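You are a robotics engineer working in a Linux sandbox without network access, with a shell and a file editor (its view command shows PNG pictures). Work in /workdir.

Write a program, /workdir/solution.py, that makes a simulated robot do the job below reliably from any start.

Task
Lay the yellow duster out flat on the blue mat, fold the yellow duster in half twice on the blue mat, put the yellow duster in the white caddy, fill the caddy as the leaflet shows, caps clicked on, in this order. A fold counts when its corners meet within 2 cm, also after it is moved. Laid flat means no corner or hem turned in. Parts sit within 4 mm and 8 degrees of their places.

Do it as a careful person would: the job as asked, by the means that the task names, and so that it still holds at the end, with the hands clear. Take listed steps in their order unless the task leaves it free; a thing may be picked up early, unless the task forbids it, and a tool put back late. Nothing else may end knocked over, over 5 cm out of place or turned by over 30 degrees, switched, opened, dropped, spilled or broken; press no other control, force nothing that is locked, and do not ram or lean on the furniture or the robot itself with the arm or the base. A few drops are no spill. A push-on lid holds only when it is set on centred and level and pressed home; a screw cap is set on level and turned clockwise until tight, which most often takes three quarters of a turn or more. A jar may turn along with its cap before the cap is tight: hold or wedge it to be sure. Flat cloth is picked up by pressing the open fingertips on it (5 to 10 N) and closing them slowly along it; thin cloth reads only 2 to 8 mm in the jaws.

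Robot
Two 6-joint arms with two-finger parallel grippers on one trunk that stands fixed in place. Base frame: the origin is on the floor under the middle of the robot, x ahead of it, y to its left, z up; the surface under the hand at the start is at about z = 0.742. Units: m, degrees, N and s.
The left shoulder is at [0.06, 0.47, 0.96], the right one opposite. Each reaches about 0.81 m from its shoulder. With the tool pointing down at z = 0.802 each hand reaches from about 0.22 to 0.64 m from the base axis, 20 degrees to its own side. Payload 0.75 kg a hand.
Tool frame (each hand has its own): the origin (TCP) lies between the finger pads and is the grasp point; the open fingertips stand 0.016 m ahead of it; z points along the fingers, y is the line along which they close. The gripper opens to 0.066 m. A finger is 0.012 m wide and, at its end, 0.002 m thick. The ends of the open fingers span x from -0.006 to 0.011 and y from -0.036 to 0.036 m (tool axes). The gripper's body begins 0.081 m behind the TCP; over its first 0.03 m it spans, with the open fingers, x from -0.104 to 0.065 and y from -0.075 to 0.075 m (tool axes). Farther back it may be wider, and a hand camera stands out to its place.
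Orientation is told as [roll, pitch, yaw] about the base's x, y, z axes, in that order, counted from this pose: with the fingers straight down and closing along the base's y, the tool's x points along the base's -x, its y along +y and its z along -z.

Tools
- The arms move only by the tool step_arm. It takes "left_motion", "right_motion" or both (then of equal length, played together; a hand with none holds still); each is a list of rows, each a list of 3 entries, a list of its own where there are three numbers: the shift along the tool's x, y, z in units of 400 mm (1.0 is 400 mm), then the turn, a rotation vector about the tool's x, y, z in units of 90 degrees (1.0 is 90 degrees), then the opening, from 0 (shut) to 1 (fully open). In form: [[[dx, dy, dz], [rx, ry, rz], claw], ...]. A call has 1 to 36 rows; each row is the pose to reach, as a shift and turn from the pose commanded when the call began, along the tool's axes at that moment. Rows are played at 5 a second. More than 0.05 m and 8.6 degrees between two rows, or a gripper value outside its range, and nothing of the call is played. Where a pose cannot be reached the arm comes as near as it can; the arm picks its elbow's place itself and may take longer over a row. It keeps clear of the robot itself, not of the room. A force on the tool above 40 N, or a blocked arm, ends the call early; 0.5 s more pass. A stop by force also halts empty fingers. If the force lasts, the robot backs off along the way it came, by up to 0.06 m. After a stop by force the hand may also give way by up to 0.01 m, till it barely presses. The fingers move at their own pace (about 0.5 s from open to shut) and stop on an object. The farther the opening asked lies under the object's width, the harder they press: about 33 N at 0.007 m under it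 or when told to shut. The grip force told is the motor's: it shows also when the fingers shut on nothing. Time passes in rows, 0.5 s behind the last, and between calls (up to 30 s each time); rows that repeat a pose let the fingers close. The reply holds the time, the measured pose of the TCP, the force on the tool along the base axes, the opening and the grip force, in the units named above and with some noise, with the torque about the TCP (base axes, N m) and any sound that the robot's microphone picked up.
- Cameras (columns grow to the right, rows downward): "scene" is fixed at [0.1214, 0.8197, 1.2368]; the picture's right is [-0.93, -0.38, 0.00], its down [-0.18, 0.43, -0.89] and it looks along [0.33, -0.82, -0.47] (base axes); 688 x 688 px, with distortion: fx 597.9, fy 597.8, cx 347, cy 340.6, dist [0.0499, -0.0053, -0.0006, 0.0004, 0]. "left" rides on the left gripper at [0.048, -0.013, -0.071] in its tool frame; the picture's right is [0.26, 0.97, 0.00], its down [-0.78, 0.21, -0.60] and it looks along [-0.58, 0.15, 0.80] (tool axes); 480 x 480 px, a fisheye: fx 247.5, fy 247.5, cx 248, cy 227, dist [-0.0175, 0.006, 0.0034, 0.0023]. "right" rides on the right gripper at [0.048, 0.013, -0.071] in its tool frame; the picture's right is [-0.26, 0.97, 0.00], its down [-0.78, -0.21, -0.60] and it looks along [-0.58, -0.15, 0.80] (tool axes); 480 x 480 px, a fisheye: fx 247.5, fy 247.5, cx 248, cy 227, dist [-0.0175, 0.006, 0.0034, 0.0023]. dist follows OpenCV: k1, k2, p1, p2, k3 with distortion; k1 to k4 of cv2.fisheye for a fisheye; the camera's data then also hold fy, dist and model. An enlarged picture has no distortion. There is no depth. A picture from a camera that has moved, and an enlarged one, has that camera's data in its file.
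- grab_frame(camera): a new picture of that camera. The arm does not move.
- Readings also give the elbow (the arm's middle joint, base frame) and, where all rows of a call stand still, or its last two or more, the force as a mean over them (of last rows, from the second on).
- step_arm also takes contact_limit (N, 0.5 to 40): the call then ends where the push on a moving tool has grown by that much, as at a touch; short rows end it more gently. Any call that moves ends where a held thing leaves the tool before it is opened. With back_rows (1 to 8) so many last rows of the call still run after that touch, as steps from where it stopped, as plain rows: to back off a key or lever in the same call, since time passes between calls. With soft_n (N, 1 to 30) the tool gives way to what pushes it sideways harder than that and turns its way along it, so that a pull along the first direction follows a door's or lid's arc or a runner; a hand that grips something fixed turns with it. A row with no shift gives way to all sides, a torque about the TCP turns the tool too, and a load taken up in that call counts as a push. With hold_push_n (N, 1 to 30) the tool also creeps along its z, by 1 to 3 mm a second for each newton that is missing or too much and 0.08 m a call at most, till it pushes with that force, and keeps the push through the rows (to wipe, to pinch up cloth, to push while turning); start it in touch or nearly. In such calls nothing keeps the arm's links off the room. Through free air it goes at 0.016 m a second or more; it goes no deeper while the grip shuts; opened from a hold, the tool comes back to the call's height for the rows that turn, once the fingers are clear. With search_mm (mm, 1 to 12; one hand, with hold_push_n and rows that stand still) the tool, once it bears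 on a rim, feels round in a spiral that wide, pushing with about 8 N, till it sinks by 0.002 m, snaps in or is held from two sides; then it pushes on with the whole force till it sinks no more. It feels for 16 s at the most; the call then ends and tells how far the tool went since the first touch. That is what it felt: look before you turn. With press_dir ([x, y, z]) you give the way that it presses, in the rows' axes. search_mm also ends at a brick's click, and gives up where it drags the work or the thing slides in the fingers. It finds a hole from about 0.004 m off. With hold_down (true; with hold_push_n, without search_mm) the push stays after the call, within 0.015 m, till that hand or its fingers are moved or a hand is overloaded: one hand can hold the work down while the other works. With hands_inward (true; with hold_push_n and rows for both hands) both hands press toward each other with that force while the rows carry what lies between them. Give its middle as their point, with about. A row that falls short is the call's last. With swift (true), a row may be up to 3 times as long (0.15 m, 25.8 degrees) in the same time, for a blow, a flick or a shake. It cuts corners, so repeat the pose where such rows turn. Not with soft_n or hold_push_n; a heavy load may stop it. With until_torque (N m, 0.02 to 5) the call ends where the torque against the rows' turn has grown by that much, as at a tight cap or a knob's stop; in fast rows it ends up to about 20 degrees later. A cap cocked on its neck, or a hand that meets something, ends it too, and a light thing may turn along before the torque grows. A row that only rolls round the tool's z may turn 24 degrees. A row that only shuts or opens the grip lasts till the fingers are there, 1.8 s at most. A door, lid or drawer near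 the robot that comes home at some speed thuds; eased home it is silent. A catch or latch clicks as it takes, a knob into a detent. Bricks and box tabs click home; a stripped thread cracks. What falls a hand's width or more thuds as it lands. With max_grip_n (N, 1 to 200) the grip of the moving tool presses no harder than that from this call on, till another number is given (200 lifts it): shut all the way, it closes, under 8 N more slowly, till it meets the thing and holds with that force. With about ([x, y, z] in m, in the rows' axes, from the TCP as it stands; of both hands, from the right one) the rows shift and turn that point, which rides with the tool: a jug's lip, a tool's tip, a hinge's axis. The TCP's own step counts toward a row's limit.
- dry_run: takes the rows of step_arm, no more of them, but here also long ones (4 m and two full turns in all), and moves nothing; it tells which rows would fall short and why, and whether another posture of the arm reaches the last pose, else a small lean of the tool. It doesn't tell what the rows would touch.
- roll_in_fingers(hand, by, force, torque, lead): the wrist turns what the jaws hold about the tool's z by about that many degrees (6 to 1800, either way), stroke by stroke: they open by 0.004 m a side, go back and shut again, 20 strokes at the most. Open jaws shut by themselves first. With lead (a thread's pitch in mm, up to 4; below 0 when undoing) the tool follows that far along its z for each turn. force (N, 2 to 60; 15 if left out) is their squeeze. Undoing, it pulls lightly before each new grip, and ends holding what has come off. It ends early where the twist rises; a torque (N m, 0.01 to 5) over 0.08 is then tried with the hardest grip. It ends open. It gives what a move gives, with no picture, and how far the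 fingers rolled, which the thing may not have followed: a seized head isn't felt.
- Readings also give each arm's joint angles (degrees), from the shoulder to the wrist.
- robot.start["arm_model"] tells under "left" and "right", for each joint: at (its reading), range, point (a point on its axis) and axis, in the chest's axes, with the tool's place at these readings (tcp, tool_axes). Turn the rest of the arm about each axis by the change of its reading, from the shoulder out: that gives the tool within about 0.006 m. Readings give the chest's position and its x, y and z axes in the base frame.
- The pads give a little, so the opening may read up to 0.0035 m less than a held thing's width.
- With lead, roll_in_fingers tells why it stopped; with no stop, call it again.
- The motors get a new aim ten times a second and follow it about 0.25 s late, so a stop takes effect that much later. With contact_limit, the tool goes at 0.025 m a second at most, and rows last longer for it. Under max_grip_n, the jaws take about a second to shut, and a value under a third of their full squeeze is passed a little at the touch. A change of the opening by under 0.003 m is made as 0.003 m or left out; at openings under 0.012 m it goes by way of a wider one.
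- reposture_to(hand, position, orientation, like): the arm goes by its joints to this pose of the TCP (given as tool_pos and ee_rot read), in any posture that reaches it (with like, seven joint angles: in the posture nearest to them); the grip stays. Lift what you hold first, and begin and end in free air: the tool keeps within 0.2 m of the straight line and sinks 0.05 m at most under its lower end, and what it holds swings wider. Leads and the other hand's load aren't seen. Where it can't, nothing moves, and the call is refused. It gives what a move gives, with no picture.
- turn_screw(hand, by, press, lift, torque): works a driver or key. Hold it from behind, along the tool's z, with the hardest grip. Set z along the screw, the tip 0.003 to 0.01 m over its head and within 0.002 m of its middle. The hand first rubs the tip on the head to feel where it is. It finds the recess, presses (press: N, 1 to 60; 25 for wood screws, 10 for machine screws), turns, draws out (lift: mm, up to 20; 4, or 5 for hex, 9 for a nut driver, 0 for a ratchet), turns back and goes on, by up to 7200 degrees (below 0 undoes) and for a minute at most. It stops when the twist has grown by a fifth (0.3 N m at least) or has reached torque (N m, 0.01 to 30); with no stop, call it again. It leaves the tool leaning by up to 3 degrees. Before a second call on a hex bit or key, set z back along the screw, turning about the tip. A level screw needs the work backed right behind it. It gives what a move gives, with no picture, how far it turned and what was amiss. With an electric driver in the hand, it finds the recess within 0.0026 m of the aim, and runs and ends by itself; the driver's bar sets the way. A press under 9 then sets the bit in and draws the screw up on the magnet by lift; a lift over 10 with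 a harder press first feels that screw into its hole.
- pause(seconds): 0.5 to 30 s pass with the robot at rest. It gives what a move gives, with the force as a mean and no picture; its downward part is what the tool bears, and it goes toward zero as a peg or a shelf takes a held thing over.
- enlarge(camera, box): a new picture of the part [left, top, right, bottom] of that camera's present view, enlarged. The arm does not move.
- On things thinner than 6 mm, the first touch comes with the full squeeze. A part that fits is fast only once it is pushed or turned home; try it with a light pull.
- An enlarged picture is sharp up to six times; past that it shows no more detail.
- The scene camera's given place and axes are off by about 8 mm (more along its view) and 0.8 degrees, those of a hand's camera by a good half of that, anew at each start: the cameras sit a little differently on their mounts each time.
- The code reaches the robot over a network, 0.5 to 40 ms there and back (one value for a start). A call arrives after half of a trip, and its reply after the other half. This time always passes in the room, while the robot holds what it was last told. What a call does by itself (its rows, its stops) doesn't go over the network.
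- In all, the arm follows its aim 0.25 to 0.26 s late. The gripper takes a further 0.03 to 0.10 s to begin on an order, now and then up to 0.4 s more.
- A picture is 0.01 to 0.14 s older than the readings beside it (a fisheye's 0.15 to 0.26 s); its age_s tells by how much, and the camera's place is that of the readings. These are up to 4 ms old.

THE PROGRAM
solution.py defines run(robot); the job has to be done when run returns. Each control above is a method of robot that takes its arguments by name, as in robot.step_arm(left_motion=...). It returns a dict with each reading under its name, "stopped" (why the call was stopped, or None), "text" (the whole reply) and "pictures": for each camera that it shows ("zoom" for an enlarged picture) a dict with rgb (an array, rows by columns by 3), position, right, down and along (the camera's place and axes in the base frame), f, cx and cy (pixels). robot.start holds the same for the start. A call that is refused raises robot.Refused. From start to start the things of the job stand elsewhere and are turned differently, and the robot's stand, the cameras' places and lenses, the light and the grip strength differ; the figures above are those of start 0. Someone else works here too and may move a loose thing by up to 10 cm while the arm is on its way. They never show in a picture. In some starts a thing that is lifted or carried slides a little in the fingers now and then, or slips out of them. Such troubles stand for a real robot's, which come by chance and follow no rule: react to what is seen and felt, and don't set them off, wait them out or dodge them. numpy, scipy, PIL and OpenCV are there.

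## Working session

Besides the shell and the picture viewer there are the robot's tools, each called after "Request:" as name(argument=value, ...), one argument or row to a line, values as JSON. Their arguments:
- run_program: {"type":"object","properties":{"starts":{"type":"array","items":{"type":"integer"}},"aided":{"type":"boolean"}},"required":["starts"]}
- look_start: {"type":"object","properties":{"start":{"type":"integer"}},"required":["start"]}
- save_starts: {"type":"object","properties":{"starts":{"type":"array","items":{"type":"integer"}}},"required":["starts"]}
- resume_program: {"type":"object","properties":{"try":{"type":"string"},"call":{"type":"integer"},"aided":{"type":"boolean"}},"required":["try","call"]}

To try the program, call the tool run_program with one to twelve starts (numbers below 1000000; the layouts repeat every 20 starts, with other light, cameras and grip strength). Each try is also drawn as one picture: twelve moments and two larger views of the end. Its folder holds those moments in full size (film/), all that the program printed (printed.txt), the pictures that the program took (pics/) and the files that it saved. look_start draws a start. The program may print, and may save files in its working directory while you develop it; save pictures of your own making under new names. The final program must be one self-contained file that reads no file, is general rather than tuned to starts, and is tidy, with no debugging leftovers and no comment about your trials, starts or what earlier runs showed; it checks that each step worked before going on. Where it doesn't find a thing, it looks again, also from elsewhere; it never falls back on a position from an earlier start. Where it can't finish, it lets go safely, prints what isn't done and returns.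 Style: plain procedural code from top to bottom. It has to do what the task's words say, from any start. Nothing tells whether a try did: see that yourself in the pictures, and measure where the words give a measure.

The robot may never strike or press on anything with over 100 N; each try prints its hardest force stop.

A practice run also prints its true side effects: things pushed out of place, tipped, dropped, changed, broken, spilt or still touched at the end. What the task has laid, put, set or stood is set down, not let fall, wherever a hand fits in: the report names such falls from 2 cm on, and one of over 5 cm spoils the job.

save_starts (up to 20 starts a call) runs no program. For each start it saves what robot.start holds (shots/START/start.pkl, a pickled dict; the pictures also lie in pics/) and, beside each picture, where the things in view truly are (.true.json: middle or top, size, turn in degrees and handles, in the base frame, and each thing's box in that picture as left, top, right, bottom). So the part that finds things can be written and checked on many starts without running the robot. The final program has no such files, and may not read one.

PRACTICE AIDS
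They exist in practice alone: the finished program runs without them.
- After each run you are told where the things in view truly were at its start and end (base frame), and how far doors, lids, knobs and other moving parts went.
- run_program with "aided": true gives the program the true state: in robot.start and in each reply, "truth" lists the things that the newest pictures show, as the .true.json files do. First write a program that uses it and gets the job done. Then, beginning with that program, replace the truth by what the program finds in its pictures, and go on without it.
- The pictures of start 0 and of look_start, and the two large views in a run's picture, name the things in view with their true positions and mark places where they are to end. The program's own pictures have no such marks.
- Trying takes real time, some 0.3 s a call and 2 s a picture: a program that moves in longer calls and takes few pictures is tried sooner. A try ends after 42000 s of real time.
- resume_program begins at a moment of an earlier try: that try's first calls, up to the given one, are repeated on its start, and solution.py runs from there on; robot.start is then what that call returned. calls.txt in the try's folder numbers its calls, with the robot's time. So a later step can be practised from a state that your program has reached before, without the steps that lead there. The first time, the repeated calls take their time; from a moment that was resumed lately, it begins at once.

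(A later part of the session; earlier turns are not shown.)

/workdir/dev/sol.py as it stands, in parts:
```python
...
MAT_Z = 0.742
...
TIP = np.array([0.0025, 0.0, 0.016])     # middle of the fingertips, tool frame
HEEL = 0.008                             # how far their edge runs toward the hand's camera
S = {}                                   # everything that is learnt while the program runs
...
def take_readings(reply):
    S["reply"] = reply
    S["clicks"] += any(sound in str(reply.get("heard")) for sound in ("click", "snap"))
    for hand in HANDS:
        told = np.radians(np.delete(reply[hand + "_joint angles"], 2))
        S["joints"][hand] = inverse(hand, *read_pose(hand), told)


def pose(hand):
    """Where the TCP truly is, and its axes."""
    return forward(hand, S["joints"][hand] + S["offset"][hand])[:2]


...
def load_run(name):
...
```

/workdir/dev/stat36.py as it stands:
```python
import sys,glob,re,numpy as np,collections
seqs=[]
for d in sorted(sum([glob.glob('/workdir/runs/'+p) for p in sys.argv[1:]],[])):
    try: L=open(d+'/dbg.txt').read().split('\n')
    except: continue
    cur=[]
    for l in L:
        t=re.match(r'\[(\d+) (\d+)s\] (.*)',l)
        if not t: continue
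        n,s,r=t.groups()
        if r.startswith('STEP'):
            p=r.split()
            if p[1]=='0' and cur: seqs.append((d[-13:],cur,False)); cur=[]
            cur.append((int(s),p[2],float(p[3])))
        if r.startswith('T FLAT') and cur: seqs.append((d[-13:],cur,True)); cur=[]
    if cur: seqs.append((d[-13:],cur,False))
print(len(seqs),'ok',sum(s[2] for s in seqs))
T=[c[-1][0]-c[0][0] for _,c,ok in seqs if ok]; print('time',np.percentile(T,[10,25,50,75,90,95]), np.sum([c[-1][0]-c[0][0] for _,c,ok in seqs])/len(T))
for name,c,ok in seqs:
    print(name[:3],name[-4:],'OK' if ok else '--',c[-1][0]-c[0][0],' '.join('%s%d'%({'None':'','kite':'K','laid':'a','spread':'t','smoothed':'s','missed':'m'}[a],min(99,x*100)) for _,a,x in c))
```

Request:
run_program(
  starts=[5585,5587,5590,5591,5593,5595,5596,5599,5581,5583,5597,5598],
  aided=true,
)

```text
start 5585: the program ran to its end; ended at 709 s after 473 calls; force stops 0; side effects: none; picture: runs/062_start5585/film.png
truly, at the start (base frame, m): yellow duster middle [0.328, 0.459, 0.761], its own corners [[0.379, 0.502, 0.741], [0.421, 0.413, 0.741], [0.307, 0.471, 0.794], [0.296, 0.557, 0.741]], 21% lying open; blue mat top [0.466, 0.11, 0.742], turned -90.0 degrees; white caddy top [0.419, -0.225, 0.745], turned -90.0 degrees; screen mist bottle middle [0.716, 0.377, 0.79], turned 71.0 degrees; swab tube middle [0.51, 0.458, 0.781], turned 168.0 degrees; lens brush middle [0.666, 0.54, 0.783], turned -177.0 degrees; air blower middle [0.586, 0.384, 0.797], turned 1.0 degrees; bottle cap middle [0.57, 0.474, 0.755], turned -104.0 degrees; tube cap middle [0.454, 0.386, 0.747], turned -93.0 degrees; white caddy middle [0.456, -0.225, 0.755], turned -90.0 degrees
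truly, at the end (base frame, m): yellow duster middle [0.374, 0.066, 0.748], its own corners [[0.295, 0.14, 0.747], [0.291, 0.126, 0.755], [0.32, 0.144, 0.743], [0.295, 0.137, 0.745]], 26% lying open; blue mat top [0.466, 0.11, 0.742], turned -90.0 degrees; white caddy top [0.419, -0.225, 0.745], turned -90.0 degrees; screen mist bottle middle [0.716, 0.377, 0.79], turned 71.0 degrees; swab tube middle [0.51, 0.458, 0.781], turned 168.0 degrees; lens brush middle [0.666, 0.54, 0.783], turned -177.0 degrees; air blower middle [0.586, 0.384, 0.797], turned 1.0 degrees; bottle cap middle [0.57, 0.474, 0.755], turned -104.0 degrees; tube cap middle [0.454, 0.386, 0.747], turned -93.0 degrees; green plug middle [0.312, -0.42, 0.745], turned -90.0 degrees; orange plug middle [0.314, -0.465, 0.744], turned -90.0 degrees; yellow plug middle [0.314, -0.51, 0.745], turned -90.0 degrees; green lead middle [0.446, -0.421, 0.742]; orange lead middle [0.446, -0.465, 0.742]; yellow lead middle [0.446, -0.51, 0.742]; white caddy middle [0.456, -0.225, 0.755], turned -90.0 degrees
Stopped: time. Not in place: duster, bottle, tube, brush, blower, bottle cap, tube cap.

start 5587: the program ran to its end; ended at 748 s after 486 calls; force stops 0; side effects: none; picture: runs/062_start5587/film.png
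truly, at the start (base frame, m): yellow duster middle [0.335, 0.326, 0.76], its own corners [[0.4, 0.357, 0.741], [0.457, 0.298, 0.75], [0.268, 0.33, 0.741], [0.336, 0.38, 0.754]], 25% lying open; blue mat top [0.466, 0.01, 0.742], turned -90.0 degrees; white caddy top [0.419, -0.325, 0.745], turned -90.0 degrees; screen mist bottle middle [0.484, 0.277, 0.79], turned 171.0 degrees; swab tube middle [0.519, 0.389, 0.781], turned -162.0 degrees; lens brush middle [0.679, 0.234, 0.783], turned -170.0 degrees; air blower middle [0.573, 0.282, 0.797], turned -75.0 degrees; bottle cap middle [0.709, 0.373, 0.755], turned -32.0 degrees; tube cap middle [0.576, 0.376, 0.747], turned -62.0 degrees
truly, at the end (base frame, m): yellow duster middle [0.433, -0.006, 0.745], its own corners [[0.298, -0.153, 0.747], [0.284, 0.142, 0.743], [0.585, 0.153, 0.743], [0.579, -0.158, 0.755]], 91% lying open; blue mat top [0.466, 0.01, 0.742], turned -90.0 degrees; white caddy top [0.419, -0.325, 0.745], turned -90.0 degrees; screen mist bottle middle [0.484, 0.277, 0.79], turned 171.0 degrees; swab tube middle [0.519, 0.389, 0.781], turned -162.0 degrees; lens brush middle [0.679, 0.234, 0.783], turned -170.0 degrees; air blower middle [0.573, 0.282, 0.797], turned -75.0 degrees; bottle cap middle [0.709, 0.373, 0.755], turned -32.0 degrees; tube cap middle [0.576, 0.376, 0.747], turned -62.0 degrees; green plug middle [0.312, -0.52, 0.745], turned -90.0 degrees; white caddy middle [0.456, -0.325, 0.755], turned -90.0 degrees; orange plug middle [0.314, -0.565, 0.744], turned -90.0 degrees; green lead middle [0.446, -0.521, 0.742]; yellow plug middle [0.314, -0.61, 0.745], turned -90.0 degrees; orange lead middle [0.446, -0.565, 0.742]; yellow lead middle [0.446, -0.61, 0.742]
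Stopped: the duster does not lie flat. Not in place: duster, bottle, tube, brush, blower, bottle cap, tube cap.

start 5590: the program ran to its end; ended at 789 s after 550 calls; force stops 0; side effects: none; picture: runs/062_start5590/film.png
truly, at the start (base frame, m): yellow duster middle [0.339, 0.316, 0.761], its own corners [[0.393, 0.376, 0.741], [0.432, 0.293, 0.742], [0.309, 0.338, 0.79], [0.257, 0.388, 0.741]], 19% lying open; blue mat top [0.466, 0.01, 0.742], turned -90.0 degrees; white caddy top [0.419, -0.325, 0.745], turned -90.0 degrees; screen mist bottle middle [0.544, 0.328, 0.79], turned 39.0 degrees; swab tube middle [0.539, 0.439, 0.781], turned -131.0 degrees; lens brush middle [0.731, 0.357, 0.783], turned 142.0 degrees; air blower middle [0.645, 0.288, 0.797], turned -89.0 degrees; bottle cap middle [0.459, 0.354, 0.755], turned 55.0 degrees; tube cap middle [0.663, 0.444, 0.747], turned -121.0 degrees
truly, at the end (base frame, m): yellow duster middle [0.379, -0.029, 0.748], its own corners [[0.289, 0.044, 0.745], [0.301, 0.043, 0.743], [0.308, 0.037, 0.743], [0.312, 0.047, 0.751]], 26% lying open; blue mat top [0.466, 0.01, 0.742], turned -90.0 degrees; white caddy top [0.419, -0.325, 0.745], turned -90.0 degrees; screen mist bottle middle [0.544, 0.328, 0.79], turned 39.0 degrees; swab tube middle [0.539, 0.439, 0.781], turned -131.0 degrees; lens brush middle [0.731, 0.357, 0.783], turned 142.0 degrees; air blower middle [0.645, 0.288, 0.797], turned -89.0 degrees; bottle cap middle [0.462, 0.355, 0.755], turned 51.0 degrees; tube cap middle [0.663, 0.444, 0.747], turned -121.0 degrees; green plug middle [0.312, -0.52, 0.745], turned -90.0 degrees; white caddy middle [0.456, -0.325, 0.755], turned -90.0 degrees; orange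 plug middle [0.314, -0.565, 0.744], turned -90.0 degrees; green lead middle [0.446, -0.521, 0.742]; orange lead middle [0.446, -0.565, 0.742]; yellow plug middle [0.314, -0.61, 0.745], turned -90.0 degrees; yellow lead middle [0.446, -0.61, 0.742]
Stopped: time. Not in place: duster, bottle, tube, brush, blower, bottle cap, tube cap.

start 5591: the program ran to its end; ended at 773 s after 474 calls; force stops 0; side effects: none; picture: runs/062_start5591/film.png
truly, at the start (base frame, m): yellow duster middle [0.325, 0.344, 0.763], its own corners [[0.373, 0.376, 0.741], [0.424, 0.306, 0.741], [0.303, 0.36, 0.794], [0.317, 0.434, 0.741]], 19% lying open; blue mat top [0.466, 0.01, 0.742], turned -90.0 degrees; white caddy top [0.419, -0.325, 0.745], turned -90.0 degrees; screen mist bottle middle [0.464, 0.29, 0.79], turned 123.0 degrees; swab tube middle [0.701, 0.357, 0.781], turned -54.0 degrees; lens brush middle [0.715, 0.269, 0.783], turned -92.0 degrees; air blower middle [0.58, 0.289, 0.797], turned -60.0 degrees; bottle cap middle [0.376, 0.449, 0.755], turned 59.0 degrees; tube cap middle [0.518, 0.386, 0.747], turned 56.0 degrees
truly, at the end (base frame, m): yellow duster middle [0.477, 0.024, 0.752], its own corners [[0.412, 0.033, 0.743], [0.343, -0.106, 0.753], [0.454, -0.032, 0.752], [0.578, 0.162, 0.76]], 43% lying open; blue mat top [0.466, 0.01, 0.742], turned -90.0 degrees; white caddy top [0.418, -0.332, 0.745], turned -89.0 degrees; screen mist bottle middle [0.464, 0.29, 0.79], turned 123.0 degrees; swab tube middle [0.701, 0.357, 0.781], turned -54.0 degrees; lens brush middle [0.715, 0.269, 0.783], turned -92.0 degrees; air blower middle [0.58, 0.289, 0.797], turned -60.0 degrees; bottle cap middle [0.376, 0.449, 0.755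], turned 59.0 degrees; tube cap middle [0.518, 0.386, 0.747], turned 56.0 degrees; green plug middle [0.312, -0.52, 0.745], turned -90.0 degrees; white caddy middle [0.455, -0.331, 0.755], turned -89.0 degrees; orange plug middle [0.314, -0.565, 0.744], turned -90.0 degrees; green lead middle [0.446, -0.521, 0.742]; orange lead middle [0.446, -0.565, 0.742]; yellow plug middle [0.314, -0.61, 0.745], turned -90.0 degrees; yellow lead middle [0.446, -0.61, 0.742]
Stopped: the duster does not lie flat. Not in place: duster, bottle, tube, brush, blower, bottle cap, tube cap.

start 5593: the program ran to its end; ended at 752 s after 467 calls; force stops 0; side effects: none; picture: runs/062_start5593/film.png
truly, at the start (base frame, m): yellow duster middle [0.328, 0.327, 0.764], its own corners [[0.377, 0.401, 0.741], [0.425, 0.31, 0.744], [0.326, 0.356, 0.798], [0.309, 0.413, 0.741]], 19% lying open; blue mat top [0.466, 0.01, 0.742], turned -90.0 degrees; white caddy top [0.419, -0.325, 0.745], turned -90.0 degrees; screen mist bottle middle [0.534, 0.283, 0.79], turned 88.0 degrees; swab tube middle [0.594, 0.273, 0.781], turned -105.0 degrees; lens brush middle [0.483, 0.314, 0.783], turned -111.0 degrees; air blower middle [0.532, 0.375, 0.797], turned 111.0 degrees; bottle cap middle [0.677, 0.417, 0.755], turned -26.0 degrees; tube cap middle [0.474, 0.258, 0.747], turned -78.0 degrees; white caddy middle [0.456, -0.325, 0.755], turned -90.0 degrees
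truly, at the end (base frame, m): yellow duster middle [0.45, 0.001, 0.744], its own corners [[0.603, 0.158, 0.743], [0.589, -0.141, 0.743], [0.292, -0.154, 0.752], [0.293, 0.153, 0.745]], 97% lying open; blue mat top [0.466, 0.01, 0.742], turned -90.0 degrees; white caddy top [0.419, -0.325, 0.745], turned -90.0 degrees; screen mist bottle middle [0.534, 0.283, 0.79], turned 88.0 degrees; swab tube middle [0.594, 0.273, 0.781], turned -105.0 degrees; lens brush middle [0.483, 0.314, 0.783], turned -111.0 degrees; air blower middle [0.532, 0.375, 0.797], turned 111.0 degrees; bottle cap middle [0.677, 0.417, 0.755], turned -26.0 degrees; tube cap middle [0.474, 0.258, 0.747], turned -78.0 degrees; green plug middle [0.312, -0.52, 0.745], turned -90.0 degrees; orange plug middle [0.315, -0.565, 0.744], turned -90.0 degrees; white caddy middle [0.456, -0.325, 0.755], turned -90.0 degrees; green lead middle [0.446, -0.52, 0.742]; yellow plug middle [0.314, -0.61, 0.745], turned -90.0 degrees; orange lead middle [0.446, -0.565, 0.742]; yellow lead middle [0.446, -0.61, 0.742]
Stopped: the duster does not lie flat. Not in place: duster, bottle, tube, brush, blower, bottle cap, tube cap.

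start 5595: the program ran to its end; ended at 752 s after 453 calls; force stops 0; side effects: none; picture: runs/062_start5595/film.png
truly, at the start (base frame, m): yellow duster middle [0.335, 0.323, 0.762], its own corners [[0.384, 0.4, 0.741], [0.427, 0.294, 0.741], [0.332, 0.324, 0.807], [0.294, 0.427, 0.741]], 21% lying open; blue mat top [0.466, 0.01, 0.742], turned -90.0 degrees; white caddy top [0.419, -0.325, 0.745], turned -90.0 degrees; screen mist bottle middle [0.547, 0.268, 0.79], turned -59.0 degrees; swab tube middle [0.544, 0.331, 0.781], turned -157.0 degrees; lens brush middle [0.698, 0.268, 0.783], turned -11.0 degrees; air blower middle [0.758, 0.343, 0.797], turned -178.0 degrees; bottle cap middle [0.449, 0.411, 0.755], turned -84.0 degrees; tube cap middle [0.496, 0.32, 0.747], turned 6.0 degrees; white caddy middle [0.456, -0.325, 0.755], turned -90.0 degrees
truly, at the end (base frame, m): yellow duster middle [0.516, -0.002, 0.75], its own corners [[0.581, 0.055, 0.769], [0.392, 0.023, 0.743], [0.36, -0.134, 0.747], [0.595, -0.103, 0.771]], 59% lying open; blue mat top [0.466, 0.01, 0.742], turned -90.0 degrees; white caddy top [0.419, -0.325, 0.745], turned -90.0 degrees; screen mist bottle middle [0.547, 0.268, 0.79], turned -59.0 degrees; swab tube middle [0.544, 0.331, 0.781], turned -157.0 degrees; lens brush middle [0.698, 0.268, 0.783], turned -11.0 degrees; air blower middle [0.758, 0.343, 0.797], turned -178.0 degrees; bottle cap middle [0.449, 0.411, 0.755], turned -84.0 degrees; tube cap middle [0.496, 0.32, 0.747], turned 6.0 degrees; green plug middle [0.312, -0.52, 0.745], turned -90.0 degrees; white caddy middle [0.456, -0.325, 0.755], turned -90.0 degrees; orange plug middle [0.315, -0.565, 0.744], turned -90.0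 degrees; green lead middle [0.446, -0.52, 0.742]; orange lead middle [0.446, -0.565, 0.742]; yellow plug middle [0.314, -0.61, 0.745], turned -90.0 degrees; yellow lead middle [0.446, -0.61, 0.742]
Stopped: the duster does not lie flat. Not in place: duster, bottle, tube, brush, blower, bottle cap, tube cap.

start 5596: the program ran to its end; ended at 746 s after 492 calls; force stops 0; side effects: none; picture: runs/062_start5596/film.png
truly, at the start (base frame, m): yellow duster middle [0.351, 0.332, 0.759], its own corners [[0.44, 0.402, 0.741], [0.457, 0.309, 0.741], [0.337, 0.359, 0.792], [0.289, 0.402, 0.742]], 22% lying open; blue mat top [0.466, 0.01, 0.742], turned -90.0 degrees; white caddy top [0.419, -0.325, 0.745], turned -90.0 degrees; screen mist bottle middle [0.709, 0.269, 0.79], turned 113.0 degrees; swab tube middle [0.54, 0.338, 0.781], turned -140.0 degrees; lens brush middle [0.66, 0.33, 0.783], turned 100.0 degrees; air blower middle [0.738, 0.378, 0.797], turned 80.0 degrees; bottle cap middle [0.554, 0.266, 0.755], turned -39.0 degrees; tube cap middle [0.474, 0.388, 0.747], turned 137.0 degrees; white caddy middle [0.456, -0.325, 0.755], turned -90.0 degrees
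truly, at the end (base frame, m): yellow duster middle [0.452, 0.005, 0.744], its own corners [[0.602, 0.166, 0.744], [0.301, 0.143, 0.743], [0.3, -0.158, 0.746], [0.616, -0.146, 0.743]], 99% lying open; blue mat top [0.466, 0.01, 0.742], turned -90.0 degrees; white caddy top [0.419, -0.325, 0.745], turned -90.0 degrees; screen mist bottle middle [0.709, 0.269, 0.79], turned 113.0 degrees; swab tube middle [0.54, 0.338, 0.781], turned -140.0 degrees; lens brush middle [0.66, 0.33, 0.783], turned 100.0 degrees; air blower middle [0.738, 0.378, 0.797], turned 80.0 degrees; bottle cap middle [0.554, 0.266, 0.755], turned -39.0 degrees; tube cap middle [0.476, 0.389, 0.747], turned 136.0 degrees; green plug middle [0.312, -0.52, 0.745], turned -90.0 degrees; white caddy middle [0.456, -0.325, 0.755], turned -90.0 degrees; orange plug middle [0.315, -0.565, 0.744], turned -90.0 degrees; green lead middle [0.446, -0.52, 0.742]; orange lead middle [0.446, -0.565, 0.742]; yellow plug middle [0.314, -0.61, 0.745], turned -90.0 degrees; yellow lead middle [0.446, -0.61, 0.742]
Stopped: the duster does not lie flat. Not in place: duster, bottle, tube, brush, blower, bottle cap, tube cap.

start 5599: the program ran to its end; ended at 630 s after 398 calls; force stops 0; side effects: none; picture: runs/062_start5599/film.png
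truly, at the start (base frame, m): yellow duster middle [0.394, 0.329, 0.758], its own corners [[0.465, 0.402, 0.741], [0.51, 0.319, 0.741], [0.327, 0.32, 0.741], [0.37, 0.417, 0.741]], 27% lying open; blue mat top [0.516, 0.01, 0.742], turned -90.0 degrees; screen mist bottle middle [0.748, 0.285, 0.79], turned 86.0 degrees; swab tube middle [0.784, 0.387, 0.781], turned 178.0 degrees; lens brush middle [0.451, 0.441, 0.783], turned -15.0 degrees; air blower middle [0.543, 0.404, 0.797], turned -31.0 degrees; bottle cap middle [0.726, 0.35, 0.755], turned 53.0 degrees; tube cap middle [0.676, 0.254, 0.747], turned 93.0 degrees; white caddy middle [0.506, -0.325, 0.755], turned -90.0 degrees
truly, at the end (base frame, m): yellow duster middle [0.454, -0.321, 0.751], its own corners [[0.371, -0.264, 0.76], [0.37, -0.253, 0.749], [0.369, -0.26, 0.751], [0.37, -0.269, 0.746]], 26% lying open; blue mat top [0.516, 0.01, 0.742], turned -90.0 degrees; white caddy top [0.469, -0.325, 0.745], turned -90.0 degrees; screen mist bottle middle [0.748, 0.285, 0.79], turned 86.0 degrees; swab tube middle [0.784, 0.387, 0.781], turned 178.0 degrees; lens brush middle [0.451, 0.441, 0.783], turned -15.0 degrees; air blower middle [0.543, 0.404, 0.797], turned -31.0 degrees; bottle cap middle [0.726, 0.35, 0.755], turned 53.0 degrees; tube cap middle [0.676, 0.254, 0.747], turned 93.0 degrees; green plug middle [0.362, -0.52, 0.745], turned -90.0 degrees; orange plug middle [0.364, -0.565, 0.744], turned -90.0 degrees; white caddy middle [0.506, -0.325, 0.755], turned -90.0 degrees; green lead middle [0.496, -0.521, 0.742]; yellow plug middle [0.364, -0.61, 0.745], turned -90.0 degrees; orange lead middle [0.496, -0.565, 0.742]; yellow lead middle [0.496, -0.61, 0.742]
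Stopped: time. Not in place: duster, bottle, tube, brush, blower, bottle cap, tube cap.

start 5581: the program ran to its end; ended at 874 s after 566 calls; force stops 0; side effects: none; picture: runs/062_start5581/film.png
truly, at the start (base frame, m): yellow duster middle [0.426, 0.451, 0.761], its own corners [[0.469, 0.486, 0.741], [0.521, 0.429, 0.743], [0.393, 0.472, 0.794], [0.363, 0.538, 0.742]], 19% lying open; blue mat top [0.566, 0.11, 0.742], turned -90.0 degrees; white caddy top [0.519, -0.225, 0.745], turned -90.0 degrees; screen mist bottle middle [0.572, 0.397, 0.79], turned 58.0 degrees; swab tube middle [0.649, 0.429, 0.781], turned -156.0 degrees; lens brush middle [0.647, 0.493, 0.783], turned -173.0 degrees; air blower middle [0.757, 0.528, 0.797], turned -164.0 degrees; bottle cap middle [0.671, 0.367, 0.755], turned 152.0 degrees; tube cap middle [0.742, 0.429, 0.747], turned -61.0 degrees; white caddy middle [0.556, -0.225, 0.755], turned -90.0 degrees
truly, at the end (base frame, m): yellow duster middle [0.439, 0.061, 0.748], its own corners [[0.357, 0.187, 0.749], [0.347, 0.197, 0.746], [0.371, -0.079, 0.743], [0.388, -0.086, 0.752]], 42% lying open; blue mat top [0.566, 0.11, 0.742], turned -90.0 degrees; white caddy top [0.521, -0.23, 0.745], turned -90.0 degrees; screen mist bottle middle [0.572, 0.397, 0.79], turned 58.0 degrees; swab tube middle [0.649, 0.429, 0.781], turned -156.0 degrees; lens brush middle [0.647, 0.493, 0.783], turned -173.0 degrees; air blower middle [0.757, 0.528, 0.797], turned -164.0 degrees; bottle cap middle [0.671, 0.367, 0.755], turned 152.0 degrees; tube cap middle [0.742, 0.429, 0.747], turned -61.0 degrees; green plug middle [0.412, -0.42, 0.745], turned -90.0 degrees; orange plug middle [0.415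, -0.465, 0.744], turned -90.0 degrees; yellow plug middle [0.414, -0.51, 0.745], turned -90.0 degrees; green lead middle [0.546, -0.42, 0.742]; orange lead middle [0.546, -0.465, 0.742]; yellow lead middle [0.546, -0.51, 0.742]; white caddy middle [0.558, -0.23, 0.755], turned -90.0 degrees
Stopped: time. Not in place: duster, bottle, tube, brush, blower, bottle cap, tube cap.

start 5583: the program ran to its end; ended at 879 s after 560 calls; force stops 0; side effects: none; picture: runs/062_start5583/film.png
truly, at the start (base frame, m): yellow duster middle [0.422, 0.28, 0.762], its own corners [[0.469, 0.311, 0.741], [0.525, 0.252, 0.741], [0.407, 0.3, 0.795], [0.402, 0.372, 0.741]], 20% lying open; blue mat top [0.566, -0.04, 0.742], turned -90.0 degrees; white caddy top [0.519, -0.375, 0.745], turned -90.0 degrees; screen mist bottle middle [0.756, 0.314, 0.79], turned -126.0 degrees; swab tube middle [0.642, 0.286, 0.781], turned -137.0 degrees; lens brush middle [0.555, 0.211, 0.783], turned -132.0 degrees; air blower middle [0.572, 0.415, 0.797], turned -18.0 degrees; bottle cap middle [0.634, 0.339, 0.755], turned -23.0 degrees; tube cap middle [0.559, 0.297, 0.747], turned -67.0 degrees; white caddy middle [0.556, -0.375, 0.755], turned -90.0 degrees
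truly, at the end (base frame, m): yellow duster middle [0.526, -0.372, 0.752], its own corners [[0.459, -0.292, 0.746], [0.459, -0.304, 0.746], [0.461, -0.293, 0.762], [0.474, -0.282, 0.765]], 26% lying open; blue mat top [0.566, -0.04, 0.742], turned -90.0 degrees; white caddy top [0.519, -0.375, 0.745], turned -90.0 degrees; screen mist bottle middle [0.756, 0.314, 0.79], turned -126.0 degrees; swab tube middle [0.642, 0.286, 0.781], turned -137.0 degrees; lens brush middle [0.555, 0.211, 0.783], turned -132.0 degrees; air blower middle [0.572, 0.415, 0.797], turned -18.0 degrees; bottle cap middle [0.634, 0.339, 0.755], turned -23.0 degrees; tube cap middle [0.559, 0.297, 0.747], turned -67.0 degrees; green plug middle [0.412, -0.57, 0.745], turned -90.0 degrees; white caddy middle [0.556, -0.375, 0.755], turned -90.0 degrees; orange plug middle [0.414, -0.615, 0.744], turned -90.0 degrees; yellow plug middle [0.414, -0.66, 0.745], turned -90.0 degrees; green lead middle [0.546, -0.571, 0.742]; orange lead middle [0.546, -0.615, 0.742]
Stopped: time. Not in place: duster, bottle, tube, brush, blower, bottle cap, tube cap.

start 5597: the program ran to its end; ended at 688 s after 474 calls; force stops 0; side effects: none; picture: runs/062_start5597/film.png
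truly, at the start (base frame, m): yellow duster middle [0.367, 0.277, 0.766], its own corners [[0.42, 0.317, 0.741], [0.464, 0.243, 0.741], [0.327, 0.285, 0.802], [0.314, 0.368, 0.741]], 20% lying open; blue mat top [0.516, -0.04, 0.742], turned -90.0 degrees; white caddy top [0.469, -0.375, 0.745], turned -90.0 degrees; screen mist bottle middle [0.608, 0.233, 0.79], turned -59.0 degrees; swab tube middle [0.736, 0.234, 0.781], turned -174.0 degrees; lens brush middle [0.691, 0.312, 0.783], turned 100.0 degrees; air blower middle [0.528, 0.382, 0.797], turned 180.0 degrees; bottle cap middle [0.498, 0.298, 0.755], turned -40.0 degrees; tube cap middle [0.668, 0.263, 0.747], turned 102.0 degrees
truly, at the end (base frame, m): yellow duster middle [0.464, -0.378, 0.75], its own corners [[0.389, -0.3, 0.75], [0.397, -0.305, 0.765], [0.389, -0.309, 0.746], [0.388, -0.303, 0.746]], 26% lying open; blue mat top [0.516, -0.04, 0.742], turned -90.0 degrees; white caddy top [0.469, -0.375, 0.745], turned -90.0 degrees; screen mist bottle middle [0.608, 0.233, 0.79], turned -59.0 degrees; swab tube middle [0.736, 0.234, 0.781], turned -174.0 degrees; lens brush middle [0.691, 0.312, 0.783], turned 100.0 degrees; air blower middle [0.528, 0.382, 0.797], turned 180.0 degrees; bottle cap middle [0.498, 0.298, 0.755], turned -38.0 degrees; tube cap middle [0.668, 0.263, 0.747], turned 102.0 degrees; green plug middle [0.362, -0.57, 0.745], turned -90.0 degrees; white caddy middle [0.506, -0.375, 0.755], turned -90.0 degrees; orange plug middle [0.365, -0.615, 0.744], turned -90.0 degrees; green lead middle [0.496, -0.57, 0.742]; yellow plug middle [0.364, -0.66, 0.745], turned -90.0 degrees; orange lead middle [0.496, -0.615, 0.742]; yellow lead middle [0.496, -0.66, 0.742]
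Stopped: time. Not in place: duster, bottle, tube, brush, blower, bottle cap, tube cap.

start 5598: the program ran to its end; ended at 673 s after 485 calls; force stops 0; side effects: none; picture: runs/062_start5598/film.png
truly, at the start (base frame, m): yellow duster middle [0.383, 0.427, 0.762], its own corners [[0.428, 0.474, 0.741], [0.484, 0.412, 0.749], [0.354, 0.445, 0.794], [0.36, 0.485, 0.741]], 19% lying open; blue mat top [0.516, 0.06, 0.742], turned -90.0 degrees; white caddy top [0.469, -0.275, 0.745], turned -90.0 degrees; screen mist bottle middle [0.712, 0.445, 0.79], turned -162.0 degrees; swab tube middle [0.558, 0.332, 0.781], turned 174.0 degrees; lens brush middle [0.601, 0.416, 0.783], turned 165.0 degrees; air blower middle [0.519, 0.178, 0.799], turned 40.0 degrees; bottle cap middle [0.625, 0.319, 0.755], turned -180.0 degrees; tube cap middle [0.758, 0.378, 0.747], turned 131.0 degrees
truly, at the end (base frame, m): yellow duster middle [0.381, 0.057, 0.748], its own corners [[0.327, 0.133, 0.755], [0.303, 0.136, 0.75], [0.299, 0.132, 0.744], [0.304, 0.118, 0.743]], 25% lying open; blue mat top [0.516, 0.06, 0.742], turned -90.0 degrees; white caddy top [0.469, -0.275, 0.745], turned -90.0 degrees; screen mist bottle middle [0.712, 0.445, 0.79], turned -162.0 degrees; swab tube middle [0.558, 0.332, 0.781], turned 174.0 degrees; lens brush middle [0.601, 0.416, 0.783], turned 165.0 degrees; air blower middle [0.528, 0.467, 0.797], turned 72.0 degrees; bottle cap middle [0.625, 0.319, 0.755], turned -180.0 degrees; tube cap middle [0.758, 0.378, 0.747], turned 131.0 degrees; green plug middle [0.362, -0.47, 0.745], turned -90.0 degrees; orange plug middle [0.365, -0.515, 0.744], turned -90.0 degrees; yellow plug middle [0.364,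 -0.56, 0.745], turned -90.0 degrees; green lead middle [0.496, -0.47, 0.742]; orange lead middle [0.496, -0.515, 0.742]; white caddy middle [0.506, -0.275, 0.755], turned -90.0 degrees; yellow lead middle [0.496, -0.56, 0.742]
Stopped: time. Not in place: duster, bottle, tube, brush, blower, bottle cap, tube cap.
```

```bash
cd /workdir; python3 dev/stat19.py '062_*' 2>&1 | cut -c1-300; python3 dev/stat33.py '062_*' | cut -c1-220; python3 dev/stat36.py '062_*'
```

```text
5581
   r0 1 F@360 0.99 | F 45,4 57,6 [192,325] | A 3,-9 4,-8 [162,328] b3 b8 w3 w7.6/3 | F2 4,0 -13,11 1,14 z6 =20 [178,165] | E2 4,0 -14,10 0,13 z5 =20 -> False@483
   r1 1 F@754 0.98 | F 24,21 64,18 [193,334] | A 2,-4 -2,-8 [164,326] b0 b14 b6 w2.5 w1.9/2.5 | F2 17,-7 -24,276 -14,266 z9 =286 -> False@871 END=286  wall 5732
5583
   r0 1 F@194 0.98 | F 27,4 29,4 [179,322] | A 2,-4 1,-8 [163,325] b6 w4.1 w4.1/9 | F2 10,1 3,6 10,11 z7 =15 [163,163] | E2 11,1 4,6 10,12 z6 =16 [166,165] | TY 3,-6 5,2 13,5 z10 =17 [164,169] -> True@315
   r1 1 F@733 1.0 | F 29,15 50,18 [191,333] | A 7,-3 3,-1 [161,328] b8 w5.8 w5.8/8.4 | F2 2,-11 11,16 10,14 z15 =31 [163,162] | E2 2,-11 9,17 9,17 z11 =30 [164,161] | TY 0,-12 15,10 2,-1 z19 =32 [160,176] -> False@877 END=32  wall 5630
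5585
   r0 1 F@609 0.99 | F 26,0 54,0 [181,322] | A 5,-7 1,-7 [163,327] b6 w3.7 w9/3.7 | F2 25,7 0,2 -3,-12 z15 =37 [171,162] | E2 25,7 0,3 -4,-11 z12 =36 -> False@706 END=36  wall 4506
5587
   r0 1 F@182 1.0 | F 48,-11 25,-10 [178,328] | A 5,-5 -4,-9 [163,325] b6 w2.4 w2.4/8.6 | F2 8,-1 15,272 23,270 z5 =273 -> False@260
   r1 1 F@355 0.99 | F 23,-1 29,1 [179,324] | A 2,-6 -3,-6 [160,327] b47 b38 b18 b28 w2.6 w2.6/0 w0.2 | F2 -29,3 0,316 -53,292 z2 =316 -> False@490 END=420  wall 4640
5590
   r0 1 F@186 0.97 | F 45,-8 27,-10 [179,324] | A 0,-5 -3,-9 [160,325] b1 b6 w3.7 w3.7/8.8 | F2 1,-5 -7,6 -3,3 z9 =13 [165,164] | E2 1,-5 -7,6 -3,3 z9 =13 [165,165] | TY 1,-4 -6,2 -3,0 z9 =10 [165,162] -> True@328
   r1 1 F@501 0.98 | F 30,-1 28,-4 [178,320] | A 1,-6 -4,-9 [162,326] b4 b9 w2.4 w2.4/2 | F2 11,-7 9,272 16,266 z9 =279 -> False@589
   r2 1 F@672 0.98 | F 27,9 57,6 [179,324] | A 4,-4 1,-9 [161,323] b9 w4.1 w4.1/8.5 | F2 7,-6 -12,1 12,3 z8 =24 [170,163] | E2 7,-6 -12,1 11,3 z8 =23 -> False@787 END=23  wall 4866
5591
   r0 1 F@182 0.98 | F 30,-3 30,-4 [180,323] | A -2,-7 -2,-8 [163,328] b2 b7 w3.8 w3.8/8.3 | F2 0,-3 -12,7 -2,6 z12 =15 [167,166] | E2 0,-3 -12,7 -3,10 z8 =15 [169,166] | TY -2,-4 -11,0 -5,1 z10 =11 [169,162] -> True@309 END=356  wall 5064
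5593
   r0 1 F@240 0.99 | F 34,11 48,8 [180,327] | A 2,0 0,-5 [162,321] b7 w4.5 w4.5/8.6 | F2 -1,-3 -14,9 -8,8 z10 =17 [173,162] | E2 -1,-3 -15,9 -8,9 z7 =18 [173,164] | TY -2,-3 -14,2 -10,2 z10 =14 [172,160] -> True@374 END=440  wall 5004
5595
   r0 1 F@493 0.99 | F 26,1 24,4 [176,325] | A 4,-3 2,-6 [162,325] b8 w4 w4/8.4 | F2 3,-8 -1,1 7,4 z8 =14 [159,162] | E2 3,-8 -2,3 7,5 z7 =15 [163,162] | TY 2,-7 0,1 9,3 z8 =14 [156,160] -> True@610 END=291  wall 5238
5596
   r0 1 F@231 0.98 | F 23,1 27,4 [176,321] | A -3,-4 1,-3 [159,325] b2 b10 b4 b9 w3.5 w3.5/8.2 | F2 4,-2 -3,8 1,7 z9 =13 [162,162] | E2 4,-2 -3,8 1,9 z7 =13 [164,165] | TY 2,-2 -3,1 -1,0 z8 =8 [163,164] -> True@364 END=443  wall 4757
5597
   r0 1 F@179 0.99 | F 31,0 28,-4 [180,320] | A 1,-5 -1,-8 [162,324] b3 b8 w3.6 w3.6/8.6 | F2 7,-3 -11,9 -7,7 z10 =21 [174,162] | E2 7,-3 -12,9 -7,7 z8 =22 [177,164] -> False@273
   r1 1 F@560 0.98 | F 22,-2 30,-10 [180,319] | A 3,-3 0,-9 [164,322] b4 b6 w3.6 w3.6/7.9 | F2 3,-8 2,4 11,-1 z20 =22 [164,163] | E2 3,-8 2,4 9,2 z19 =22 [166,163] | TY 1,-6 1,3 9,-2 z19 =21 [165,160] -> False@686 END=21  wall 4319
5598
   r0 1 F@198 1.0 | F 36,6 43,3 [179,324] | A 3,-6 0,-8 [160,327] b6 w0 | F2 4,-6 10,317 10,309 z8 =323 -> False@297
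   r1 1 F@389 0.97 | F 29,0 26,-1 [180,324] | A 4,-4 -2,-8 [163,324] b7 w2.2 | F2 4,-7 14,286 17,287 z4 =294 -> False@469
   r2 1 F@558 0.99 | F 28,19 63,20 [189,336] | A 4,2 14,10 [162,322] b7 w4.4 w1.5/4.4 | F2 5,-14 4,4 28,2 z12 =30 [163,169] | E2 5,-14 4,4 28,2 z12 =30 -> False@670 END=30  wall 4210
5599
   r0 1 F@483 0.99 | F 41,15 64,14 [190,333] | A 5,-5 1,-5 [161,327] b6 w2.9 w2.9/8.3 | F2 1,-6 2,8 4,8 z14 =20 [161,164] | E2 1,-6 2,8 4,8 z13 =19 [163,165] | TY 1,-9 1,7 2,-4 z14 =16 [160,168] -> False@627 END=16  wall 4148
5581 L42 b5 b3(0.0) b8(0.0) h2.7>3.2/2.2 h10.5>10.5/10.5 h7.1>7.2/7.0 w3 w7.6/3 | F 4,0 -13,11 1,14 =20
5581 L42 b5 b0(0.0) b14(0.0) b6(0.0) h0.7>1.0/0.5 h15.0>15.0/15.0 h5.9>5.5/6.2 w2.5 w1.9/2.5 | F 17,-7 -24,276 -14,266 =286
5583 L42 b5 b6(0.0) h9.2>9.5/9.0 w4.1 w4.1/9 | F 10,1 3,6 10,11 =15
5583 L42 b5 b8(0.0) h10.0>9.5/10.5 w5.8 w5.8/8.4 | F 2,-11 11,16 10,14 =31
5585 L42 b5 b6(0.0) h11.4>10.7/12.0 h6.2>6.2/6.2 w3.7 w9/3.7 | F 25,7 0,2 -3,-12 =37
5587 L42 b5 b6(0.0) h5.9>5.7/6.0 h8.2>8.2/8.2 w2.4 w2.4/8.6 | F 8,-1 15,272 23,270 =273
5587 L42 b5 b47(0.0) b38(0.0) b18(0.0) b28(0.0) h14.7>9.5/20.0 h5.0>-10.0/20.0 h9.2>-1.5/20.0 w2.6 w2.6/0 w0.2 | F -29,3 0,316 -53,292 =316
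5590 L42 b5 b1(0.0) b6(0.0) h2.6>1.2/4.0 h13.6>12.7/14.5 h4.5>4.0/5.0 w3.7 w3.7/8.8 | F 1,-5 -7,6 -3,3 =13
5590 L42 b5 b4(0.0) b9(0.0) h0.2>0.0/0.5 h11.7>11.5/12.0 h5.6>5.7/5.5 w2.4 w2.4/2 | F 11,-7 9,272 16,266 =279
5590 L42 b5 b9(0.0) h5.0>5.0/5.0 h9.1>9.0/9.2 w4.1 w4.1/8.5 | F 7,-6 -12,1 12,3 =24
5591 L42 b5 b2(0.0) b7(0.0) h5.1>5.5/4.7 h8.9>9.5/8.2 w3.8 w3.8/8.3 | F 0,-3 -12,7 -2,6 =15
5593 L42 b5 b7(0.0) h8.7>8.5/9.0 w4.5 w4.5/8.6 | F -1,-3 -14,9 -8,8 =17
5595 L42 b5 b8(0.0) h6.7>6.7/6.7 w4 w4/8.4 | F 3,-8 -1,1 7,4 =14
5596 L42 b5 b2(0.0) b10(0.0) b4(0.0) b9(0.0) h5.7>6.0/5.5 h8.1>8.0/8.2 w3.5 w3.5/8.2 | F 4,-2 -3,8 1,7 =13
5597 L42 b5 b3(0.0) b8(0.0) h6.1>5.5/6.7 h10.5>10.5/10.5 h6.5>6.0/7.0 w3.6 w3.6/8.6 | F 7,-3 -11,9 -7,7 =21
5597 L42 b5 b4(0.0) b6(0.0) h7.4>7.5/7.2 w3.6 w3.6/7.9 | F 3,-8 2,4 11,-1 =22
5598 L42 b5 b6(0.0) h-1.9>-2.0/-1.7 h13.0>12.7/13.2 h-0.6>-0.7/-0.5 w0 | F 4,-6 10,317 10,309 =323
5598 L42 b5 b7(0.0) h-1.5>0.0/-3.0 h9.0>9.0/9.0 w2.2 | F 4,-7 14,286 17,287 =294
5598 L42 b5 b7(0.0) h5.5>5.0/6.0 h8.4>8.0/8.7 w4.4 w1.5/4.4 | F 5,-14 4,4 28,2 =30
5599 L42 b5 b6(0.0) h7.9>7.5/8.2 w2.9 w2.9/8.3 | F 1,-6 2,8 4,8 =20
25 ok 20
time [ 91.7  135.75 161.5  294.5  439.   453.85] 305.35
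062 5581 OK 317 19 K36 a34 a46 a45 a45 a45 K43 a57 a81 a49 a73 a93 s99 s99
062 5581 OK 271 29 K27 a54 a45 a49 a37 a63 a87 t99 s99
062 5583 OK 150 20 K31 a60 a87 t99 s99
062 5583 OK 418 26 K34 a31 a40 a53 a64 a34 a43 a99 s99 s99 s99 t97 s99
062 5585 OK 565 21 K30 a52 a30 K28 K28 a47 a88 m89 a81 t94 s99 s99 s99 m97 s99 s99 s99 m98 s99
062 5587 OK 138 26 K37 a52 a87 t99 s99
062 5587 OK 95 46 a80 t97 s99
062 5587 -- 255 51 52 a84 a83 t96 s96 s96 t88 t92
062 5590 OK 142 19 K33 a57 a89 t97 s99
062 5590 OK 173 26 K37 a44 a70 a84 t98 s99
062 5590 OK 83 45 a85 t97 s98
062 5591 OK 138 19 K35 a49 a86 t99 s99
062 5591 -- 462 27 K31 a43 a74 m72 a34 a43 a74 t90 t78 a61 a67 a75 a63 a67 K46
062 5593 OK 195 19 K45 a51 a87 t94 s99 s99
062 5593 -- 375 27 27 K27 a20 a41 a39 a34 a58 a68 a76 a74 a84 t99
062 5595 OK 448 20 K42 a41 a60 a60 a57 a58 a67 K41 a47 a37 a47 a89 t96 s99
062 5595 -- 139 25 K32 a43 a43 a29 a60
062 5596 OK 186 21 K41 a47 a58 a33 a79 t98 s99
062 5596 -- 380 27 K41 a35 a64 a58 a69 a75 a90 s87 a84 m83 a84 t93 s99
062 5597 OK 135 19 K30 a47 a80 t96 s99
062 5597 OK 287 28 K27 a45 a91 t99 s99 s99 s99 t91 s99 s99
062 5598 OK 136 18 K44 a45 a93 t98 s99
062 5598 OK 92 50 a81 t97 s98
062 5598 OK 89 49 a80 t97 s99
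062 5599 OK 438 27 K41 a57 a73 t82 a84 m38 a42 a73 a88 m87 K46 a49 a73 a99 s99
```

```bash
cd /workdir; sed -n 1,400p src/b_kin.py | grep -n "def pressed" -A14; grep -n "def pressed" -A14 src/*.py | head -30; cat > dev/stat41.py <<'E'
import sys,glob,os,re
sys.path.insert(0,'/workdir/dev')
from sol import *
for d in sorted(glob.glob('/workdir/runs/'+sys.argv[1])):
    log,views=load_run(os.path.basename(d)); byn={l['n']:l for l in log}
    def at(n,h):
        S['reply']=byn[n]; take_readings(byn[n]); p,R=pose(h); return p+R@[HEEL,0,TIP[2]]
    for v in views:
        if v.get('tag')!='heel': continue
        h=v['camera']; n=v['n']; hem=np.mean(v['hems'],0); s='%s %s n%d hem %.1f |'%(d[-4:],h[0],n,hem[0]*1000)
        for k in range(n-3,n):
            l=byn[k]
            if l['call']!='step_arm' or h+'_motion' not in l['kw']: s+='        -          |'; continue
            p,R,_=l['aim'][h]; a=p+R@[HEEL,0,TIP[2]]; q=at(k,h)
            s+=' aim %5.1f is %5.1f z%5.1f |'%((a[0]-hem[0])*1000,(q[0]-hem[0])*1000,(q[2]-MAT_Z)*1000)
        print(s)
E
python3 dev/stat41.py '062_*'
```

```text
101:def pressed(hand, goal, force):
102-    """The pose to aim at so that the soft arm bears straight down on goal with a force."""
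103-    q = inverse(hand, *goal[:2])
104-    p, _, (hinge, wrist_hinge, elbow, wrist) = forward(hand, q)
105-    for joint, axis, point in ((1, hinge, S["shoulder"][hand]), (2, hinge, elbow), (4, wrist_hinge, wrist)):
106-        q[joint] -= force * SOFTNESS[joint] * np.cross(axis, p - point)[2]
107-    return (*forward(hand, q)[:2], goal[2])
108-
109-
110-def sag(hand, q):
111-    """How far gravity pulls each joint off its command (radians)."""
112-    p, R, (hinge, wrist_hinge, elbow, wrist) = forward(hand, q)
113-    shoulder = S["shoulder"][hand]
114-    loads = [(7.8, (shoulder + elbow) / 2), (6.9, (elbow + wrist) / 2), (8.8, wrist + 0.07 * R[:, 2] - 0.01 * R[:, 0])]
115-
src/b_kin.py:101:def pressed(hand, goal, force):
src/b_kin.py-102-    """The pose to aim at so that the soft arm bears straight down on goal with a force."""
src/b_kin.py-103-    q = inverse(hand, *goal[:2])
src/b_kin.py-104-    p, _, (hinge, wrist_hinge, elbow, wrist) = forward(hand, q)
src/b_kin.py-105-    for joint, axis, point in ((1, hinge, S["shoulder"][hand]), (2, hinge, elbow), (4, wrist_hinge, wrist)):
src/b_kin.py-106-        q[joint] -= force * SOFTNESS[joint] * np.cross(axis, p - point)[2]
src/b_kin.py-107-    return (*forward(hand, q)[:2], goal[2])
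src/b_kin.py-108-
src/b_kin.py-109-
src/b_kin.py-110-def sag(hand, q):
src/b_kin.py-111-    """How far gravity pulls each joint off its command (radians)."""
src/b_kin.py-112-    p, R, (hinge, wrist_hinge, elbow, wrist) = forward(hand, q)
src/b_kin.py-113-    shoulder = S["shoulder"][hand]
src/b_kin.py-114-    loads = [(7.8, (shoulder + elbow) / 2), (6.9, (elbow + wrist) / 2), (8.8, wrist + 0.07 * R[:, 2] - 0.01 * R[:, 0])]
src/b_kin.py-115-
5581 r n282 hem 362.7 |        -          | aim   3.0 is   2.1 z  8.0 | aim   1.7 is   2.7 z -0.8 |
5581 r n285 hem 361.2 |        -          | aim   9.8 is   9.1 z  9.5 | aim   8.4 is  10.5 z -0.1 |
5581 r n288 hem 361.2 |        -          | aim   7.2 is   7.0 z  8.8 | aim   5.9 is   7.1 z -0.3 |
5581 r n548 hem 366.2 |        -          |        -          | aim   1.9 is   0.7 z -0.9 |
5581 r n551 hem 362.2 |        -          | aim  13.3 is  13.4 z  9.6 | aim  11.8 is  14.9 z  0.7 |
5581 r n555 hem 363.9 | aim   5.6 is   4.4 z  7.5 | aim   5.6 is   5.3 z  9.6 | aim   4.2 is   5.8 z -0.2 |
5583 l n171 hem 359.7 |        -          | aim   9.0 is   8.5 z  8.8 | aim   7.7 is   9.2 z  2.2 |
5583 l n516 hem 352.3 |        -          | aim   9.9 is   8.8 z  8.2 | aim   8.7 is  10.0 z  2.2 |
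5585 r n444 hem 294.6 |        -          | aim  10.6 is  10.5 z 10.0 | aim   9.8 is  11.4 z  3.9 |
5585 r n448 hem 295.2 | aim   6.6 is   5.2 z  6.6 | aim   6.6 is   6.1 z 10.0 | aim   5.8 is   6.2 z  3.5 |
5587 l n163 hem 300.6 |        -          | aim   6.9 is   6.2 z  8.5 | aim   5.8 is   5.9 z  1.1 |
5587 l n166 hem 301.0 |        -          | aim   8.7 is   8.7 z  9.0 | aim   7.6 is   8.2 z  1.0 |
5587 l n307 hem 270.9 | aim  11.7 is  27.8 z 51.4 |        -          | aim   9.9 is  14.7 z  0.9 |
5587 l n310 hem 272.2 |        -          | aim   4.4 is   4.3 z 10.1 | aim   2.7 is   5.0 z  0.2 |
5587 l n314 hem 270.3 | aim   9.3 is   8.8 z 10.9 | aim   9.3 is   9.6 z  9.3 | aim   7.5 is   9.2 z  0.2 |
5590 l n178 hem 297.8 |        -          |        -          | aim   2.8 is   2.6 z -0.4 |
5590 l n181 hem 295.2 |        -          | aim  11.9 is  13.2 z  9.5 | aim  10.8 is  13.6 z  0.5 |
5590 l n184 hem 296.5 |        -          | aim   5.0 is   4.4 z  8.6 | aim   4.0 is   4.5 z -0.5 |
5590 l n386 hem 302.0 |        -          | aim   2.5 is  -0.7 z  8.3 | aim   1.4 is   0.2 z -1.2 |
5590 l n390 hem 299.1 | aim  11.3 is  12.1 z  9.0 | aim  11.3 is  12.5 z  9.5 | aim  10.3 is  11.7 z -0.1 |
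5590 l n394 hem 300.3 | aim   6.4 is   5.0 z  7.0 | aim   6.4 is   5.2 z 10.1 | aim   5.3 is   5.6 z -0.4 |
5590 l n521 hem 300.3 |        -          | aim   4.9 is   5.0 z  9.0 | aim   3.9 is   5.0 z -0.4 |
5590 l n525 hem 299.8 | aim   8.4 is   9.8 z  8.0 | aim   8.4 is  10.2 z  9.0 | aim   7.4 is   9.1 z -0.3 |
5591 l n165 hem 300.5 |        -          | aim   5.5 is   4.4 z  9.0 | aim   4.4 is   5.1 z  0.6 |
5591 l n169 hem 299.9 | aim   8.9 is   7.9 z  8.1 | aim   8.9 is   8.3 z 11.1 | aim   7.8 is   8.9 z  0.9 |
5593 l n207 hem 301.2 |        -          | aim   8.7 is   9.1 z  7.8 | aim   7.6 is   8.7 z  2.8 |
5595 l n332 hem 301.1 |        -          |        -          | aim   6.5 is   6.7 z  0.6 |
5596 l n209 hem 303.4 |        -          | aim   6.1 is   4.5 z  9.0 | aim   5.0 is   5.7 z -0.0 |
5596 l n213 hem 303.4 | aim   8.3 is   7.3 z  9.0 | aim   8.3 is   8.1 z  9.7 | aim   7.2 is   8.1 z  0.1 |
5597 l n164 hem 315.0 |        -          | aim   7.0 is   5.5 z  7.1 | aim   6.0 is   6.1 z  1.1 |
5597 l n168 hem 314.2 | aim   9.8 is   7.8 z  8.9 | aim   9.8 is   9.7 z  8.2 | aim   8.7 is  10.5 z  1.3 |
5597 l n171 hem 314.8 |        -          | aim   6.7 is   6.4 z  9.3 | aim   5.6 is   6.5 z  1.3 |
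5597 l n429 hem 316.4 |        -          | aim   7.3 is   6.8 z 10.6 | aim   6.3 is   7.4 z  1.3 |
5598 r n194 hem 311.8 |        -          | aim  -0.4 is   0.3 z  8.6 | aim  -1.3 is  -1.9 z -3.6 |
5598 r n198 hem 306.8 | aim  10.7 is   8.1 z  7.6 | aim  10.7 is  11.9 z  8.6 | aim   9.7 is  13.0 z -1.4 |
5598 r n202 hem 311.0 | aim   1.4 is  -1.2 z  6.9 | aim   1.4 is  -0.7 z  7.3 | aim   0.5 is  -0.6 z -3.2 |
5598 r n326 hem 319.1 |        -          | aim   0.7 is  -0.4 z  8.1 | aim  -0.3 is  -1.5 z -3.4 |
5598 r n329 hem 315.8 |        -          | aim   9.9 is   9.0 z 10.2 | aim   8.9 is   9.0 z -1.8 |
5598 r n460 hem 300.7 |        -          | aim   5.7 is   5.5 z  8.6 | aim   4.7 is   5.5 z -2.0 |
5598 r n464 hem 300.7 | aim   8.3 is   8.6 z 11.4 | aim   8.3 is   8.5 z  9.0 | aim   7.2 is   8.4 z -1.8 |
5599 l n348 hem 301.1 |        -          | aim   8.6 is   8.1 z 10.3 | aim   7.5 is   7.9 z  1.3 |
```

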